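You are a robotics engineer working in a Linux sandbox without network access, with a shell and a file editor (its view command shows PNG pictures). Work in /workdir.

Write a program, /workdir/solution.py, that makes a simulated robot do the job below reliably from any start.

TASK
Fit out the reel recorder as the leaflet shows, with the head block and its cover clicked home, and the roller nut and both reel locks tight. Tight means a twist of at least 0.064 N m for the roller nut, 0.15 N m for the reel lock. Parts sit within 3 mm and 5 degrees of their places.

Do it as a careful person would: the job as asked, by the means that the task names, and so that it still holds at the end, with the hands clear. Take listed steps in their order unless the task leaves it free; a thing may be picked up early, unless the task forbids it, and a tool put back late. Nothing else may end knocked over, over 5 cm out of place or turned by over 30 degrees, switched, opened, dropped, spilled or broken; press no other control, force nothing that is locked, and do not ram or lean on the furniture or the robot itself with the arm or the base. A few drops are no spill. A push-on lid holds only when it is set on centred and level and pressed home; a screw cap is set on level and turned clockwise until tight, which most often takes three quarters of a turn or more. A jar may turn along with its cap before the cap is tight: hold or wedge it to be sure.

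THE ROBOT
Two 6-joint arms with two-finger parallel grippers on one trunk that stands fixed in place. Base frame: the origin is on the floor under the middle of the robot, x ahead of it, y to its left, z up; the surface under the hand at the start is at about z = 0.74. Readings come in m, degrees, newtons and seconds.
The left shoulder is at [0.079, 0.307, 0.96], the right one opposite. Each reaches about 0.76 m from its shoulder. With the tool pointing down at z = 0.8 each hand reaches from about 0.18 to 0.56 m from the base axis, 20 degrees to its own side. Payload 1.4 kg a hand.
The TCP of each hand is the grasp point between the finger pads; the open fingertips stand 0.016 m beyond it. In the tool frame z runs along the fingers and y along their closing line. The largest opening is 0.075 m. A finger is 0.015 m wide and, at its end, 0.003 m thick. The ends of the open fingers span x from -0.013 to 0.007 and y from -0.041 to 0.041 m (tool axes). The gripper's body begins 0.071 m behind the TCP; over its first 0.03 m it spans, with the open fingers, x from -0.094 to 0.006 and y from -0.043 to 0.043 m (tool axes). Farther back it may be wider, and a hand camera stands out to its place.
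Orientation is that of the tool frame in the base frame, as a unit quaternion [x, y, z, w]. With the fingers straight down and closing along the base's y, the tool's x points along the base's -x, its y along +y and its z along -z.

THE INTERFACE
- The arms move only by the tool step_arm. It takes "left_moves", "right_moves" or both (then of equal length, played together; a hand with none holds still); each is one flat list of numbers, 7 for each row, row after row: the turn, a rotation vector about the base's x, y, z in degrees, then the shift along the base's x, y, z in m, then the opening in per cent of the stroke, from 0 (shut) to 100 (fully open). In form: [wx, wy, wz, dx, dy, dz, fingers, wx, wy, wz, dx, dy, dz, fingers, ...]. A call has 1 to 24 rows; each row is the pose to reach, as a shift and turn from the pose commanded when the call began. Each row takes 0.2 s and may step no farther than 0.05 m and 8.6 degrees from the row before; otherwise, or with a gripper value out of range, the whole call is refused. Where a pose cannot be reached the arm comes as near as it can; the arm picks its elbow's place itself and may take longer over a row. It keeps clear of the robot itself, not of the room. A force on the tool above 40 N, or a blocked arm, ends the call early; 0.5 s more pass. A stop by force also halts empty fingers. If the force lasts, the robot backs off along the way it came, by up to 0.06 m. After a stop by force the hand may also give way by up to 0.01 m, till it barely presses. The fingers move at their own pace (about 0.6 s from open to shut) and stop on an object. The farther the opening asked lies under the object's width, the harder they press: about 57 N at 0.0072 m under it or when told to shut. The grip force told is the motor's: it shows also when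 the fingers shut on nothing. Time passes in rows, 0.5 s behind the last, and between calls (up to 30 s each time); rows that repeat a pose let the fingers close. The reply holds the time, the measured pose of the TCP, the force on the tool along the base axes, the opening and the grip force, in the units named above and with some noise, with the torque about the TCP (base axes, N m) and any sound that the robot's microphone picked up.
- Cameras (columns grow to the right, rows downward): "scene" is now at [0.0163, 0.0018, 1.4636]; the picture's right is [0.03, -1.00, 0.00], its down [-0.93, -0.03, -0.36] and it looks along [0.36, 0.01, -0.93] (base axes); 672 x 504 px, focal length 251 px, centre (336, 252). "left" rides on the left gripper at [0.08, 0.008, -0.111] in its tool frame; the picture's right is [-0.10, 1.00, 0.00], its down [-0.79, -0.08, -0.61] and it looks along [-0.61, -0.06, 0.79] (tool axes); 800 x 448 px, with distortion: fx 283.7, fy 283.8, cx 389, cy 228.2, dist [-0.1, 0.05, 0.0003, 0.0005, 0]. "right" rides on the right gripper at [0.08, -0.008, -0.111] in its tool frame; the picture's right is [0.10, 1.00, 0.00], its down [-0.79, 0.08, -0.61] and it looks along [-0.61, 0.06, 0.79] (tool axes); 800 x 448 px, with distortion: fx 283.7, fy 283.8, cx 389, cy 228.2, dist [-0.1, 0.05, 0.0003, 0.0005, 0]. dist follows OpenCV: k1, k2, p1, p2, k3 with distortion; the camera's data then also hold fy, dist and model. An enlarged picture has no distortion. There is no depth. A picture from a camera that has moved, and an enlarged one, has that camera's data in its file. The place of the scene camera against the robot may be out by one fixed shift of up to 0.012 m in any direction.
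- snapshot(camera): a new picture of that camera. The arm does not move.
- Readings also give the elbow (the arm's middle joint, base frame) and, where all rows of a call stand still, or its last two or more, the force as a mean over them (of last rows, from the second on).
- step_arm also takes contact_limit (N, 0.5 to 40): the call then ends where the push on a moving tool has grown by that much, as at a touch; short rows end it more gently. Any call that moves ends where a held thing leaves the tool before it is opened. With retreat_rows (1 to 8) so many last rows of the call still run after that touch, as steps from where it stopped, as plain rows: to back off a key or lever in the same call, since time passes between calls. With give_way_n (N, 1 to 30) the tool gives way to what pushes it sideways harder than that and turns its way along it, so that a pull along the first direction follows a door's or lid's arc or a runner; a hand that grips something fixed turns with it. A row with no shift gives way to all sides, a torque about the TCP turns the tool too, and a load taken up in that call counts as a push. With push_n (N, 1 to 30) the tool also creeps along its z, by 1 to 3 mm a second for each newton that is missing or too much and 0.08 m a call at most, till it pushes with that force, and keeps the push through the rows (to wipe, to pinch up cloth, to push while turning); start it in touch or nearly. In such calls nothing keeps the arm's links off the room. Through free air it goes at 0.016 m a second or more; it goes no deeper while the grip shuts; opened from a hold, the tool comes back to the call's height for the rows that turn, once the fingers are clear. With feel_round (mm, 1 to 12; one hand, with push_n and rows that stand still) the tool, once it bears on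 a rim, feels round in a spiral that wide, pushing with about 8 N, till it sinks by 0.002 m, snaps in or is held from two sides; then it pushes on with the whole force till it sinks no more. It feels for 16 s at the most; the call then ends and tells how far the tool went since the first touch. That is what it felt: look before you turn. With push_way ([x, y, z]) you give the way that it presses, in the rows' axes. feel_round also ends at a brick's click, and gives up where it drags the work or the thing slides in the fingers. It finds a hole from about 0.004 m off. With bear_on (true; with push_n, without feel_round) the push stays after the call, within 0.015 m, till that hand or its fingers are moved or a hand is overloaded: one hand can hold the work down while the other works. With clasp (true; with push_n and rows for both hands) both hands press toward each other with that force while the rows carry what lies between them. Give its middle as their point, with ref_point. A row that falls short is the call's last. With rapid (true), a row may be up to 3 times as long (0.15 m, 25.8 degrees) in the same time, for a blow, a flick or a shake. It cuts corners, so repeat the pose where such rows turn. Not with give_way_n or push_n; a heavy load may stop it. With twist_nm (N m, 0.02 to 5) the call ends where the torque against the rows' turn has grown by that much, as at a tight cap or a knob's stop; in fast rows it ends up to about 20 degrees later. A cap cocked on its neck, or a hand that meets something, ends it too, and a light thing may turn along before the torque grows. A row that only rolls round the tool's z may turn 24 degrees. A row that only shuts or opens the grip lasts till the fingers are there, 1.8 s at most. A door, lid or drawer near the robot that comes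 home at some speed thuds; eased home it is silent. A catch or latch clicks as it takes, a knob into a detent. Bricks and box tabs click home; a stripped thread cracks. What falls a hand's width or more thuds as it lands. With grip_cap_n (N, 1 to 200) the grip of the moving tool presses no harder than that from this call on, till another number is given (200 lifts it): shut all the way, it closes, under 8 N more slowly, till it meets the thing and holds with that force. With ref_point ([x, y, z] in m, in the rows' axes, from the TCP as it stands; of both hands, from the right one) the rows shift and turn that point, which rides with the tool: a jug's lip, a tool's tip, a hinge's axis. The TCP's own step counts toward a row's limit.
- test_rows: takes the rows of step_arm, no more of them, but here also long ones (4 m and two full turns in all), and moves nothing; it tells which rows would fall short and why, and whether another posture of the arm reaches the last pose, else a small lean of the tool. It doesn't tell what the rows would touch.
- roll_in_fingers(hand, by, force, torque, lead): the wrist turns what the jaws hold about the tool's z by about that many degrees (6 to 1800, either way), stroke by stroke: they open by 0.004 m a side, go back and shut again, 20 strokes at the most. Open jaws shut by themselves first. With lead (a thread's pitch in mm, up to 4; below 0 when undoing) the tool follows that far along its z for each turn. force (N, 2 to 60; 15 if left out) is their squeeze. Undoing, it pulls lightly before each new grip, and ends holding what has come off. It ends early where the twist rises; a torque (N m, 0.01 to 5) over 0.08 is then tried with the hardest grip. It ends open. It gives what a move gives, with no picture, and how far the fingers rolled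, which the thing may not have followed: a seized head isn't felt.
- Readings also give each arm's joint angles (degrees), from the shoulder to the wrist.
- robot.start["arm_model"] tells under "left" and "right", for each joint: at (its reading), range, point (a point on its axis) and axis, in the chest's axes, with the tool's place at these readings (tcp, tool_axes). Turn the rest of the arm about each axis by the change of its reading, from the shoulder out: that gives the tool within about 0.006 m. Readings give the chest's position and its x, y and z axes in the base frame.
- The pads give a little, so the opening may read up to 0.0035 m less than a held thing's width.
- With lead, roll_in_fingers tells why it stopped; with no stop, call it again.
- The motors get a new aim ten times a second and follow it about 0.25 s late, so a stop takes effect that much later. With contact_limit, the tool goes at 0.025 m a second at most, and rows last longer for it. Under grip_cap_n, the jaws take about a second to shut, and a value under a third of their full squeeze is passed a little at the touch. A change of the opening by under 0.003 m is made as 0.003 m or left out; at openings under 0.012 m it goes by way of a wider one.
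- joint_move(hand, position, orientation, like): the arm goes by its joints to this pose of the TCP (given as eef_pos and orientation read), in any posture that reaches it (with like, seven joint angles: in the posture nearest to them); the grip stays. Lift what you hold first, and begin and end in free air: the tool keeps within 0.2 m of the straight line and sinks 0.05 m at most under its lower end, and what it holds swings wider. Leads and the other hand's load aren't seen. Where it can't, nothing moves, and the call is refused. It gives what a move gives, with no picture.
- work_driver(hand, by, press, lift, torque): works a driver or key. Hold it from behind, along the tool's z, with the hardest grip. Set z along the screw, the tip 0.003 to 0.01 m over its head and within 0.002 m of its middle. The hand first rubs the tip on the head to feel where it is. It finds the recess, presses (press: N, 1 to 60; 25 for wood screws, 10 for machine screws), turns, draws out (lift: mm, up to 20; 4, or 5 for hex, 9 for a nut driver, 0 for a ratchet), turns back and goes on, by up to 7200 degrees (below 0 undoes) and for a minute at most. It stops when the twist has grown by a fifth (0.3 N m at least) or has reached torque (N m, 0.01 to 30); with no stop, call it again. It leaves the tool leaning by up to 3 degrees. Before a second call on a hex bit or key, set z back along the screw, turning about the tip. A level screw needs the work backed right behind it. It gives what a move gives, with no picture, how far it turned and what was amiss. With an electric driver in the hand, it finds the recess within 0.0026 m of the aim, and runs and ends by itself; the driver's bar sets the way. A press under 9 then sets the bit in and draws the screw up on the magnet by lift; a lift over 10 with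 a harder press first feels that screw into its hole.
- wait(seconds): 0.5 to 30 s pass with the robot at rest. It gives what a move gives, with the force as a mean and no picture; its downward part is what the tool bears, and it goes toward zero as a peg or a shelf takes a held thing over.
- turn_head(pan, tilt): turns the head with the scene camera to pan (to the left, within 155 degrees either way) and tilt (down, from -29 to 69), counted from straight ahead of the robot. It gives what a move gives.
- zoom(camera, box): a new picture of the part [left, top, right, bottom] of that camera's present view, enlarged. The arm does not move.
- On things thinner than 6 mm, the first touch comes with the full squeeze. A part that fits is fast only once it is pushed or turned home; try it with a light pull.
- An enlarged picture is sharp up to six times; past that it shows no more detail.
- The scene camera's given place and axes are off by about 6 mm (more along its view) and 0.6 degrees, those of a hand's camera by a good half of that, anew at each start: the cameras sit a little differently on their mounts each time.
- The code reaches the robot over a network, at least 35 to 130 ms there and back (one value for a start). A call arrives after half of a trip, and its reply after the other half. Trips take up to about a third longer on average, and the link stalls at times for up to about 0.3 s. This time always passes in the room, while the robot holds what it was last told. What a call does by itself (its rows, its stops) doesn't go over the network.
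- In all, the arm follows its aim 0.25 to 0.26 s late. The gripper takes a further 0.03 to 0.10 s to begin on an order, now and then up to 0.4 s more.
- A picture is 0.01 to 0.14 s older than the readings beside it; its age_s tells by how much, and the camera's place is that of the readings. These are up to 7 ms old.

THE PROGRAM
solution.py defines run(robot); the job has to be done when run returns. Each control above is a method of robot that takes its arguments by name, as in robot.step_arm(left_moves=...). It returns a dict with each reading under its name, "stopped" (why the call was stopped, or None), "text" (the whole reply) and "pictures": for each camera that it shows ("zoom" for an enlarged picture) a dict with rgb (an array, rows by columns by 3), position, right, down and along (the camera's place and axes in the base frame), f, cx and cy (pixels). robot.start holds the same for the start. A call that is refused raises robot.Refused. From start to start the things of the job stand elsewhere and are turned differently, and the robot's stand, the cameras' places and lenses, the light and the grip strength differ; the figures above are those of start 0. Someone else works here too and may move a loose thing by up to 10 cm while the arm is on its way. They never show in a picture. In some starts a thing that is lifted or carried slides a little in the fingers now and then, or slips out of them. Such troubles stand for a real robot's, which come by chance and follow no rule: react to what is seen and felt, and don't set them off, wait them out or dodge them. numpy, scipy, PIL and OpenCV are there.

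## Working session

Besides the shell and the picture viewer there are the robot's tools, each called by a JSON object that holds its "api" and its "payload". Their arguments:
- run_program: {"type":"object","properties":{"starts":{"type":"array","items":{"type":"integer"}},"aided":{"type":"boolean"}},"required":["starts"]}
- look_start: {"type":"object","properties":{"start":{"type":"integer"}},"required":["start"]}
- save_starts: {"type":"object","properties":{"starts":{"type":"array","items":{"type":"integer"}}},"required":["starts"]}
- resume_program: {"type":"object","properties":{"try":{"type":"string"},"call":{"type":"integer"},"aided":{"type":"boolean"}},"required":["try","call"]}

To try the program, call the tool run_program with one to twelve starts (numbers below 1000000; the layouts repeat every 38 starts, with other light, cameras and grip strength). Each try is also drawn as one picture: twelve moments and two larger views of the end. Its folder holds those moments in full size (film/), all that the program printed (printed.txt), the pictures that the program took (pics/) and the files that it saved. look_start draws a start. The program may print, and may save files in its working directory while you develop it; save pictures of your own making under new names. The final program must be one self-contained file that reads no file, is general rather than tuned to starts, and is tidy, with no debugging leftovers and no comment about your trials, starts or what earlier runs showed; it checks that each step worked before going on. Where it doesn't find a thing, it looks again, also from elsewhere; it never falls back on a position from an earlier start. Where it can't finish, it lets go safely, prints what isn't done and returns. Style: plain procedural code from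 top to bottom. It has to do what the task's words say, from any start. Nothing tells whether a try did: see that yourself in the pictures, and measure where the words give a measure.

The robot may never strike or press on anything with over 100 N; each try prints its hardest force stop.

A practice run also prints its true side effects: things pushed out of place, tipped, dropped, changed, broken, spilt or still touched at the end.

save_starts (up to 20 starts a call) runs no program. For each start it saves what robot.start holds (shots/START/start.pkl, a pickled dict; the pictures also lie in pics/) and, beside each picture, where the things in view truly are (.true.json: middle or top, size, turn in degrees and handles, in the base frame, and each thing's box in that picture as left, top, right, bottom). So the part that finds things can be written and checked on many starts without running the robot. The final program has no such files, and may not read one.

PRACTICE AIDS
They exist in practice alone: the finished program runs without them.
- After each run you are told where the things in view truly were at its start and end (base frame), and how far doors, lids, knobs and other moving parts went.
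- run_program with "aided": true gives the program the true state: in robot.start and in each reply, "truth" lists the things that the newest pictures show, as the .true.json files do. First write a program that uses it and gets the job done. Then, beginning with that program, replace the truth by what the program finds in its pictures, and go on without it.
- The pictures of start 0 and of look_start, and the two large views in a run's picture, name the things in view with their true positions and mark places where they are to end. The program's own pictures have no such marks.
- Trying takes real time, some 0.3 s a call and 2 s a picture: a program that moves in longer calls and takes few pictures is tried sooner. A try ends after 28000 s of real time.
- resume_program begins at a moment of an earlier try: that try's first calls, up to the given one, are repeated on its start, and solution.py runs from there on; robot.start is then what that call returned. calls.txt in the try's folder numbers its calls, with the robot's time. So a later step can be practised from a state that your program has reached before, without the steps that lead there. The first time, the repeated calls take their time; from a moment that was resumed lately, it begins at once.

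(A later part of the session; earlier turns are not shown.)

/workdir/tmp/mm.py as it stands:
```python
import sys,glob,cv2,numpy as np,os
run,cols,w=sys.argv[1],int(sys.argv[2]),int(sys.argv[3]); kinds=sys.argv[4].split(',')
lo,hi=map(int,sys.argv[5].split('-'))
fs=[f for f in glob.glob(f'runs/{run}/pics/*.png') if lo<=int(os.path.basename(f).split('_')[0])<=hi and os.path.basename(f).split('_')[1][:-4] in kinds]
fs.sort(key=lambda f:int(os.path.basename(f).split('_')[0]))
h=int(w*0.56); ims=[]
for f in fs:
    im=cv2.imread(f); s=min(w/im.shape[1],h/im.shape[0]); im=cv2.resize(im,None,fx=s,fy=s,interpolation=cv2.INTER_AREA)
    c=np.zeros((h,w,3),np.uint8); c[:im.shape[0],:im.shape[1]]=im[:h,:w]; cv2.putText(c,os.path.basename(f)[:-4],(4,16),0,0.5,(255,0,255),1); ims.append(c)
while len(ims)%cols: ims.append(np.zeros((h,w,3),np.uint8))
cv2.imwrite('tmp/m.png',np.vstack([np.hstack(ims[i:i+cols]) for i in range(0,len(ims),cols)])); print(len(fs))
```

```bash
cd /workdir && sed -n 551,665p runs/033_start68/log.txt | cut -c1-190; ls runs/033_start68/pics | grep png | wc -l; grep -n "snapshot\|zoom" runs/033_start68/calls.txt | awk -F: '$1>320 && $1<440' | cut -c1-120
```

```text
PLAN pinch roller left 18 3.7 False call 327
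travel left 0 0 0.005 [12.98 57.43 44.6  62.72 -0.95 -2.61]
[328 t504 l send18] p [567.37 423.25 810.85] lag [-0.22 -1.77  0.76 -0.63  0.58  0.68] F [11.6, 3.0, -0.6] op 46.2  
  pic 115 (call 330) snapshot {'camera': 'left'}
  pic 116 (call 331) zoom {'camera': 'left', 'box': [211, 39, 559, 234]}
  lying pinch roller [np.float64(0.98)] 149 match 0.9 [-2.69 -0.49 -0.51 -0.6  -0.47 -0.  ] z 0.7412
[332 t507 l send5] p [566.5  422.74 774.36] lag [-0.47  1.2   0.72 -0.93 -0.57 -0.36] F [-0.4, -0.1, 2.5] op 46.2  
  settle 0 [ 1.64 -1.14  0.94  0.11 -0.34 -0.35]
  pic 117 (call 334) snapshot {'camera': 'left'}
  pic 118 (call 335) zoom {'camera': 'left', 'box': [292, 134, 477, 238]}
  lying pinch roller [np.float64(0.98)] 338 match 0.89 [-0.01  0.61 -0.7  -1.1  -0.65  0.  ] z 0.7405
[336 t510 l send5] p [566.9  419.8  759.87] lag [-0.34  1.27  0.77 -0.96  0.42  0.48] F [1.5, 0.3, 2.3] op 46.2  
  settle 0 [ 0.61  1.71  0.22  0.21 -0.24  0.22]
[337 t512 l send5] p [568.16 421.94 760.25] lag [-0.04 -0.13 -0.16 -0.42 -0.54  0.06] F [2.0, 1.1, -0.2] op 46.2  
  settle 1 [-0.75 -0.63 -0.18 -0.33  0.06 -0.03]
[338 t514 l send6] p [567.95 422.36 760.24] lag [-0.08  0.   -0.   -0.03 -0.11 -0.08] F [0.5, 0.3, 0.2] op 28.1 {'grip_cap_n': 30} 
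[338 t514 l gripped0] p [567.95 422.36 760.24] lag [-0.08  0.   -0.   -0.03 -0.11 -0.08] F [0.5, 0.3, 0.2] op 28.1  
[339 t515 l send5] p [567.96 423.05 783.11] lag [-0.09 -1.97 -0.77  0.71 -0.04  0.02] F [-1.6, -0.7, -3.1] op 28.1  
  pic 119 (call 341) snapshot {'camera': 'left'}
  pic 120 (call 342) zoom {'camera': 'left', 'box': [296, 151, 479, 253]}
  held 0.95 285 [ 0.02 -0.36  0.15 -0.01 -0.76  0.  ]
travel left 0.17 0 0.01 [-37.36  49.36  43.15  75.39 -10.84 -37.8 ]
[343 t521 l send21] p [461.19   3.95 880.34] lag [-0.07  1.26  0.38 -0.77 -0.74 -0.43] F [1.3, -0.8, 2.8] op 28.1  
  pic 121 (call 345) snapshot {'camera': 'left'}
  pic 122 (call 346) zoom {'camera': 'left', 'box': [296, 152, 478, 253]}
  held 0.9 286 [ 0.    0.02  0.04 -0.07  0.08 -0.  ]
  deck 0.9 637 [-3.08  1.02  3.08 -0.27  0.35  0.36] [0.1  0.11 0.12 0.08 0.07 0.06]
[347 t525 l send5] p [465.02   5.09 867.32] lag [ 0.23  1.45  0.36 -0.48 -0.85  0.52] F [-0.7, -0.6, 3.7] op 28.1  
  settle 0 [ 0.34 -0.06 -0.35  0.22 -0.1   0.02]
  pic 123 (call 348) snapshot {'camera': 'left'}
  deck 0.9 666 [-2.38  0.51  2.27 -0.21  0.33  0.26] [0.1  0.11 0.11 0.08 0.06 0.06]
[349 t527 l send4] p [464.39   3.93 866.61] lag [-0.11  1.47 -1.06 -0.01 -0.73  0.58] F [-5.3, 3.6, -0.3] op 28.1  
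  settle 0 [ 2.68  3.96 -3.83  0.01  0.03  0.15]
[350 t528 l send5] p [466.74   8.65 862.81] lag [ 0.25  1.22 -0.06 -0.1  -0.    0.01] F [-2.6, 1.2, 1.0] op 28.1  
  settle 1 [-0.27 -0.34  0.   -0.28 -0.38 -0.45]
  pic 124 (call 351) snapshot {'camera': 'left'}
  deck 0.85 677 [-1.91  0.19  2.43 -0.25  0.35  0.19] [0.09 0.11 0.11 0.08 0.06 0.06]
  settle 0 [-0.66 -0.71  0.19 -0.27 -0.34 -0.52]
  lined up 1 roll -38
[352 t530 l send5] p [465.82   8.43 860.02] lag [ 0.09  1.67 -0.21  0.05  0.02  0.  ] F [-4.0, 2.6, 3.4] op 28.1  
[353 t532 l send5] p [465.32   8.52 859.62] lag [0.01 2.65 1.34 0.45 0.17 0.01] F [-2.3, 1.7, 6.5] op 28.1  
  pic 125 (call 354) snapshot {'camera': 'left'}
  deck 0.86 676 [-1.26 -0.79  1.89 -0.35  0.4   0.09] [0.1  0.11 0.11 0.08 0.06 0.06]
  pic 126 (call 355) zoom {'camera': 'left', 'box': [296, 152, 478, 253]}
  held 0.95 286 [-0.    0.02 -0.01  0.14 -0.02  0.  ]
CONTACT pinch roller [ 4.66 -0.91  1.07  0.58 -0.47  0.54]
SPOT [0. 0.] [0. 0.]
[356 t534 l send5] p [466.33   8.65 864.75] lag [-0.1  -1.57 -0.67  0.52 -0.07 -0.04] F [4.6, -3.8, -2.1] op 28.1  
  settle 0 [-2.05 -5.47 -1.16 -0.32 -0.5  -0.58]
[357 t536 l send6] p [464.43   3.86 864.31] lag [-0.06 -0.27 -0.03 -0.09  0.43 -0.6 ] F [2.1, -1.1, 0.4] op 28.1  
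  settle 1 [ 0.04 -0.15 -0.66  1.44 -1.33 -2.91]
[358 t538 l send5] p [464.62   4.26 864.29] lag [-0.04 -0.12 -0.2   0.04  0.   -0.08] F [1.2, -1.5, 0.7] op 28.1  
  settle 2 [-0.16 -0.55 -0.64  1.42 -1.32 -2.88]
[359 t539 l send5] p [464.73   3.86 864.32] lag [ 0.03 -0.18 -0.1  -0.03  0.1  -0.53] F [-1.9, 0.3, -1.4] op 28.1  
  settle 3 [-0.28 -0.17 -0.68  1.49 -1.26 -3.34]
  pic 127 (call 360) snapshot {'camera': 'left'}
  deck 0.88 663 [-1.87  0.4   2.6  -0.25  0.2   0.28] [0.09 0.11 0.11 0.08 0.06 0.06]
  settle 0 [ 0.9   0.44  0.12  1.29 -1.37 -3.14]
[361 t541 l send5] p [464.82   4.35 863.93] lag [-0.02 -0.03 -0.46  0.17 -0.8  -0.59] F [6.4, -4.9, 2.6] op 28.1  
  settle 1 [ 0.69 -0.05  0.51  1.28 -1.26 -3.7 ]
[362 t543 l send6] p [466.37   2.27 864.16] lag [ 0.08 -0.21 -0.07 -0.22  0.37  0.63] F [1.0, -1.2, 0.1] op 28.1  
  settle 2 [-0.93  2.33  0.25  1.38 -0.92 -0.1 ]
[363 t545 l send6] p [465.53   4.16 863.94] lag [ 0.01 -0.18 -0.13 -0.02  0.48  0.61] F [1.5, -1.4, 0.3] op 28.1  
  settle 3 [-0.03  0.48  0.48  0.57 -1.14  3.72]
  pic 128 (call 364) snapshot {'camera': 'left'}
  deck 0.86 671 [-0.73 -0.06  2.38 -0.34  0.06  0.22] [0.1  0.1  0.11 0.08 0.06 0.05]
  settle 0 [-0.49 -0.52  0.53  0.44 -1.04  3.66]
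[365 t547 l send5] p [465.51   3.46 864.07] lag [ 0.02 -0.19 -0.06 -0.08  0.06 -0.37] F [-0.4, 1.1, -1.0] op 28.1  
  settle 1 [-0.46  0.16  0.4   0.63 -1.04  2.83]
  pic 129 (call 366) snapshot {'camera': 'left'}
  deck 0.86 670 [-0.82 -0.15  2.5  -0.34  0.1   0.31] [0.1  0.1  0.11 0.08 0.06 0.06]
  settle 0 [-0.46  0.13  0.48  0.67 -1.05  2.93]
[367 t549 l send5] p [465.92   3.76 864.19] lag [-0.05 -0.17 -0.08 -0.02  0.    0.58] F [-4.0, 2.9, -2.1] op 28.1  
  settle 1 [-0.85 -0.19  0.36  0.65 -1.03  2.96]
[368 t551 l send5] p [465.02   2.96 864.16] lag [ 0.05 -0.12 -0.2   0.03  0.54  0.71] F [-3.2, 1.7, -1.0] op 28.1  
  settle 2 [ 0.11  0.71  0.4   0.79 -1.19  3.51]
[369 t552 l send5] p [465.51   3.46 864.15] lag [-0.01 -0.16 -0.14  0.01 -0.62  0.03] F [-2.7, 1.4, -0.5] op 28.1  
  settle 3 [-0.43  0.14  0.4   0.63 -1.06  3.41]
  pic 130 (call 370) snapshot {'camera': 'left'}
  deck 0.87 668 [-1.22  0.27  2.75 -0.23  0.26  0.22] [0.1  0.1  0.11 0.07 0.06 0.06]
  settle 0 [-0.17  0.58  0.33  0.79 -1.18  3.32]
[371 t554 l send5] p [465.73   3.86 864.36] lag [-0.05 -0.16 -0.08 -0.02 -0.14  0.54] F [-2.3, 1.0, -0.1] op 28.1  
  settle 1 [-0.32  0.18  0.12  0.75 -1.21  3.88]
[372 t556 l send5] p [465.73   3.86 864.37] lag [-0.01 -0.15 -0.16  0.01 -0.03  0.67] F [-3.1, 1.4, -1.1] op 28.1  
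  settle 2 [-0.32  0.19  0.12  0.77 -1.23  3.88]
[373 t558 l send5] p [465.94   4.09 864.36] lag [-0.02 -0.16 -0.13  0.01  0.01  0.73] F [-1.9, 1.4, -0.6] op 28.1  
  settle 3 [-0.53 -0.05  0.12  0.74 -1.21  3.96]
  pic 131 (call 374) snapshot {'camera': 'left'}
  deck 0.89 670 [-1.12  0.38  2.64 -0.25  0.13  0.12] [0.1  0.1  0.11 0.07 0.06 0.06]
  lined up 4 roll -34
[375 t560 l send5] p [464.42   4.75 857.37] lag [ 0.06  1.1  -0.06 -0.11  0.06  0.05] F [-5.5, 4.1, -0.3] op 28.1  
[376 t561 l send5] p [463.5    5.06 848.09] lag [0.04 1.64 1.23 0.89 0.07 0.01] F [3.2, -3.0, 5.9] op 28.1  
  pic 132 (call 377) snapshot {'camera': 'left'}
  deck 0.83 676 [-0.65 -0.89  2.41 -0.27  0.19 -0.01] [0.1  0.1  0.11 0.07 0.06 0.07]
  pic 133 (call 378) zoom {'camera': 'left', 'box': [297, 152, 477, 253]}
  held 0.88 290 [ 0.05  1.23  1.04  0.1   0.08 -0.  ]
CONTACT pinch roller [  1.05   0.15 -12.29   2.48  -0.38  -3.78]
[379 t564 l send6] p [462.26   3.43 848.19] lag [-0.18 -0.2   2.26 -2.27 -0.45 -0.37] F [8.3, -4.9, 6.1] op 28.1  
[380 t565 l send5] p [461.75   3.92 834.96] lag [0.11 3.65 2.45 0.92 0.37 0.07] F [0.4, 0.9, 11.5] op 28.1  
  press 8 [-0.25  1.05 -2.26  0.3  -0.25 -0.05] False False
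[381 t567 l send5] p [461.45   4.92 834.37] lag [0.04 5.78 3.4  1.62 0.63 0.11] F [2.9, -2.3, 17.2] op 28.1  
  press 14 [ 0.76  1.43 -2.87  0.38 -0.32  0.04] False True
[382 t568 l send5] p [463.15   4.25 836.13] lag [-0.06 -0.06  0.17  0.06 -0.02  0.1 ] F [4.3, -3.5, 2.3] op 28.1  
[384 t571 l send3] p [462.94   4.45 835.71] lag [-0.01 -0.03 -0.05  0.01 -0.02  0.  ] F [1.1, -1.0, -0.2] op 46.0  
[385 t572 l send6] p [463.58   5.45 869.27] lag [-0.13 -1.49 -1.38  1.08 -0.01 -0.08] F [-1.8, 1.5, -3.8] op 46.0  
  pic 134 (call 387) snapshot {'camera': 'left'}
  deck 0.87 654 [-1.16  0.63  3.23 -0.23  0.08  0.28] [0.1  0.11 0.12 0.07 0.07 0.06]
  pic 135 (call 388) zoom {'camera': 'left', 'box': [281, 105, 485, 220]}
FITTED pinch roller 0.7 249 [ 0.66  0.24 -0.83 -2.33  0.59 -0.  ] True
STEP pinch roller True call 388 t 573.5 cpu 91
PLAN roller nut right 18 3.5 False call 388
travel left 0.17 0 0.01 [74.47 -2.19 91.71 93.29 -0.54 -1.27]
[389 t578 l send15] p [428.03 428.97 965.45] lag [-0.09 -1.34  1.11  0.59  0.8   0.77] F [8.8, 4.1, 1.7] op 46.0  
[390 t582 l send14] p [117.36 513.38 990.15] lag [ 0.22 -0.92  0.59  0.84  0.52  0.79] F [1.6, 4.7, 2.8] op 46.0  
travel right 0 0 0.005 [-13.28  49.    60.05  55.49   0.35  -1.07]
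336
326:326 499.6 s snapshot
327:327 499.7 s zoom
330:330 505.3 s snapshot
331:331 505.4 s zoom
334:334 508.2 s snapshot
335:335 508.3 s zoom
341:341 516.2 s snapshot
342:342 516.3 s zoom
345:345 522.3 s snapshot
346:346 522.4 s zoom
348:348 524.8 s snapshot
351:351 528.2 s snapshot
354:354 531.9 s snapshot
355:355 532.5 s zoom
360:360 539.2 s snapshot
364:364 544.9 s snapshot
366:366 547.0 s snapshot
370:370 552.3 s snapshot
374:374 557.6 s snapshot
377:377 561.3 s snapshot
378:378 561.9 s zoom
387:387 573.6 s snapshot
388:388 574.1 s zoom
393:393 587.3 s snapshot
394:394 587.4 s zoom
397:397 590.3 s snapshot
398:398 590.4 s zoom
405:405 600.1 s snapshot
406:406 600.2 s zoom
409:409 606.3 s snapshot
410:410 606.4 s zoom
412:412 609.0 s snapshot
416:416 614.1 s snapshot
418:418 616.3 s snapshot
421:421 620.2 s snapshot
422:422 620.8 s zoom
425:425 625.5 s snapshot
427:427 627.7 s snapshot
429:429 629.9 s snapshot
432:432 633.7 s snapshot
433:433 634.3 s zoom
```

```bash
cd /workdir && python3 tmp/mm.py 033_start68 3 620 left,right,zoom 132-146
```

```text
6
```

View /workdir/tmp/m.png

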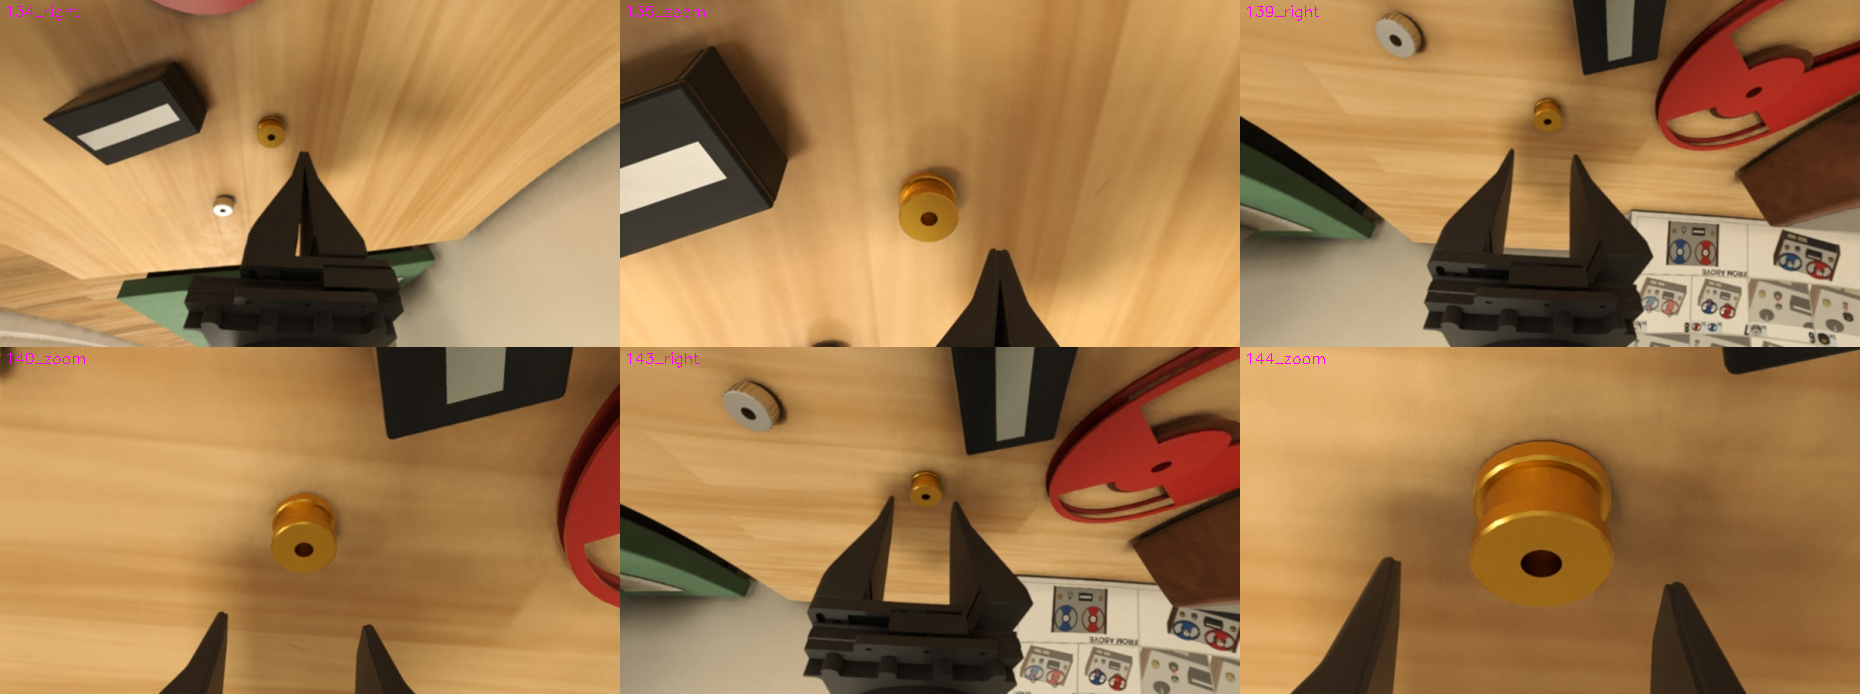

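```bash
cd /workdir && ls runs/033_start68/pics | grep png | sort -n | tr '\n' ' ' | cut -c1-5000
```

```text
000_left.png 000_right.png 000_scene.png 005_scene.png 009_left.png 013_left.png 017_left.png 020_left.png 026_right.png 030_right.png 034_right.png 038_right.png 041_scene.png 042_zoom.png 043_zoom.png 044_zoom.png 045_zoom.png 046_zoom.png 047_zoom.png 048_zoom.png 049_zoom.png 050_zoom.png 051_zoom.png 052_zoom.png 053_zoom.png 057_left.png 058_zoom.png 061_left.png 062_zoom.png 070_left.png 071_zoom.png 075_left.png 076_zoom.png 078_left.png 084_left.png 087_left.png 088_zoom.png 092_left.png 094_left.png 097_left.png 098_zoom.png 109_left.png 110_zoom.png 119_right.png 120_zoom.png 124_right.png 125_zoom.png 134_right.png 135_zoom.png 139_right.png 140_zoom.png 143_right.png 144_zoom.png 149_right.png 150_zoom.png 154_right.png 155_zoom.png 158_right.png 161_right.png 165_right.png 166_zoom.png 171_right.png 175_right.png 180_right.png 184_right.png 188_right.png 192_right.png 193_zoom.png 203_right.png 204_zoom.png 210_left.png 211_zoom.png 214_left.png 215_zoom.png 220_left.png 221_zoom.png 225_left.png 226_zoom.png 228_left.png 232_left.png 235_left.png 236_zoom.png 242_left.png 246_left.png 249_left.png 252_left.png 253_zoom.png 265_left.png 266_zoom.png 272_right.png 273_zoom.png 277_right.png 278_zoom.png 283_right.png 284_zoom.png 288_right.png 289_zoom.png 291_right.png 296_right.png 299_right.png 302_right.png 303_zoom.png 309_right.png 313_right.png 317_right.png 321_right.png 326_right.png 329_right.png 330_zoom.png 340_right.png 341_zoom.png 349_left.png 350_zoom.png 353_left.png 354_zoom.png 364_left.png 365_zoom.png 368_left.png 369_zoom.png 372_left.png 373_zoom.png 380_left.png 381_zoom.png 384_left.png 385_zoom.png 387_left.png 390_left.png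 393_left.png 394_zoom.png 399_left.png 404_left.png 406_left.png 410_left.png 414_left.png 417_left.png 418_zoom.png 428_left.png 429_zoom.png 434_right.png 435_zoom.png 438_right.png 439_zoom.png 446_right.png 447_zoom.png 451_right.png 452_zoom.png 454_right.png 458_right.png 460_right.png 463_right.png 464_zoom.png 467_right.png 469_right.png 471_right.png 474_right.png 475_zoom.png 489_left.png 490_zoom.png 600_left.png 601_zoom.png 608_right.png 609_zoom.png 613_right.png 614_zoom.png 619_right.png 620_zoom.png 623_right.png 624_zoom.png 635_left.png 636_zoom.png 640_left.png 641_zoom.png 646_left.png 647_zoom.png 650_left.png 651_zoom.png 654_left.png 659_left.png 663_left.png 666_left.png 667_zoom.png 673_left.png 677_left.png 681_left.png 685_left.png 688_left.png 691_left.png 692_zoom.png 701_left.png 702_zoom.png 705_left.png 706_zoom.png 709_left.png 710_zoom.png 715_left.png 716_zoom.png 720_left.png 721_zoom.png 726_left.png 730_left.png 732_left.png 735_left.png 736_zoom.png 741_left.png 745_left.png 749_left.png 753_left.png 757_left.png 760_left.png 761_zoom.png 764_left.png 765_zoom.png 771_left.png 775_left.png 779_left.png 783_left.png 787_left.png 790_left.png 791_zoom.png 794_left.png 795_zoom.png 800_left.png 804_left.png 808_left.png 812_left.png 816_left.png 819_left.png 820_zoom.png 823_left.png 824_zoom.png 830_left.png 834_left.png 838_left.png 842_left.png 846_left.png 849_left.png 850_zoom.png 853_left.png 854_zoom.png 859_left.png 863_left.png 867_left.png 871_left.png 875_left.png 878_left.png 879_zoom.png 889_left.png 890_zoom.png 893_left.png 894_zoom.png 897_left.png 898_zoom.png 903_left.png 904_zoom.png 907_left.png 908_zoom.png 910_left.png 913_left.png 915_left.png 917_left.png 919_left.png 922_left.png 923_zoom.png 928_left.png 930_left.png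 932_left.png 935_left.png 936_zoom.png 947_left.png 948_zoom.png 954_left.png 955_zoom.png 958_left.png 959_zoom.png 1077_left.png 1078_zoom.png 1084_right.png 1085_zoom.png 1088_right.png 1089_zoom.png 1095_right.png 1096_zoom.png 1099_right.png 1100_zoom.png 1105_right.png 1110_right.png 1114_right.png 1118_right.png 1122_right.png 1126_right.png 1129_right.png 1130_zoom.png 1135_right.png 1140_right.png 1144_right.png 1148_right.png 1152_right.png 1155_right.png 1156_zoom.png 1158_right.png 1159_zoom.png 1164_right.png 1168_right.png 1172_right.png 1176_right.png 1180_right.png 1183_right.png 1184_zoom.png 1186_right.png 1187_zoom.png 1191_right.png 1192_zoom.png 1200_right.png 1201_zoom.png 1204_right.png 1205_zoom.png 1210_right.png 1211_zoom.png 1215_right.png 1216_zoom.png 1218_right.png 1221_right.png 1223_right.png 1226_right.png 1227_zoom.png 1231_right.png 1235_right.png 1239_right.png 1243_right.png 1246_right.png 1249_right.png 1250_zoom.png 1260_right.png 1261_zoom.png 1430_right.png 1431_zoom.png 
```

```bash
cd /workdir && python3 tmp/mm.py 033_start68 3 620 left,right,zoom 414-475
```

```text
23
```

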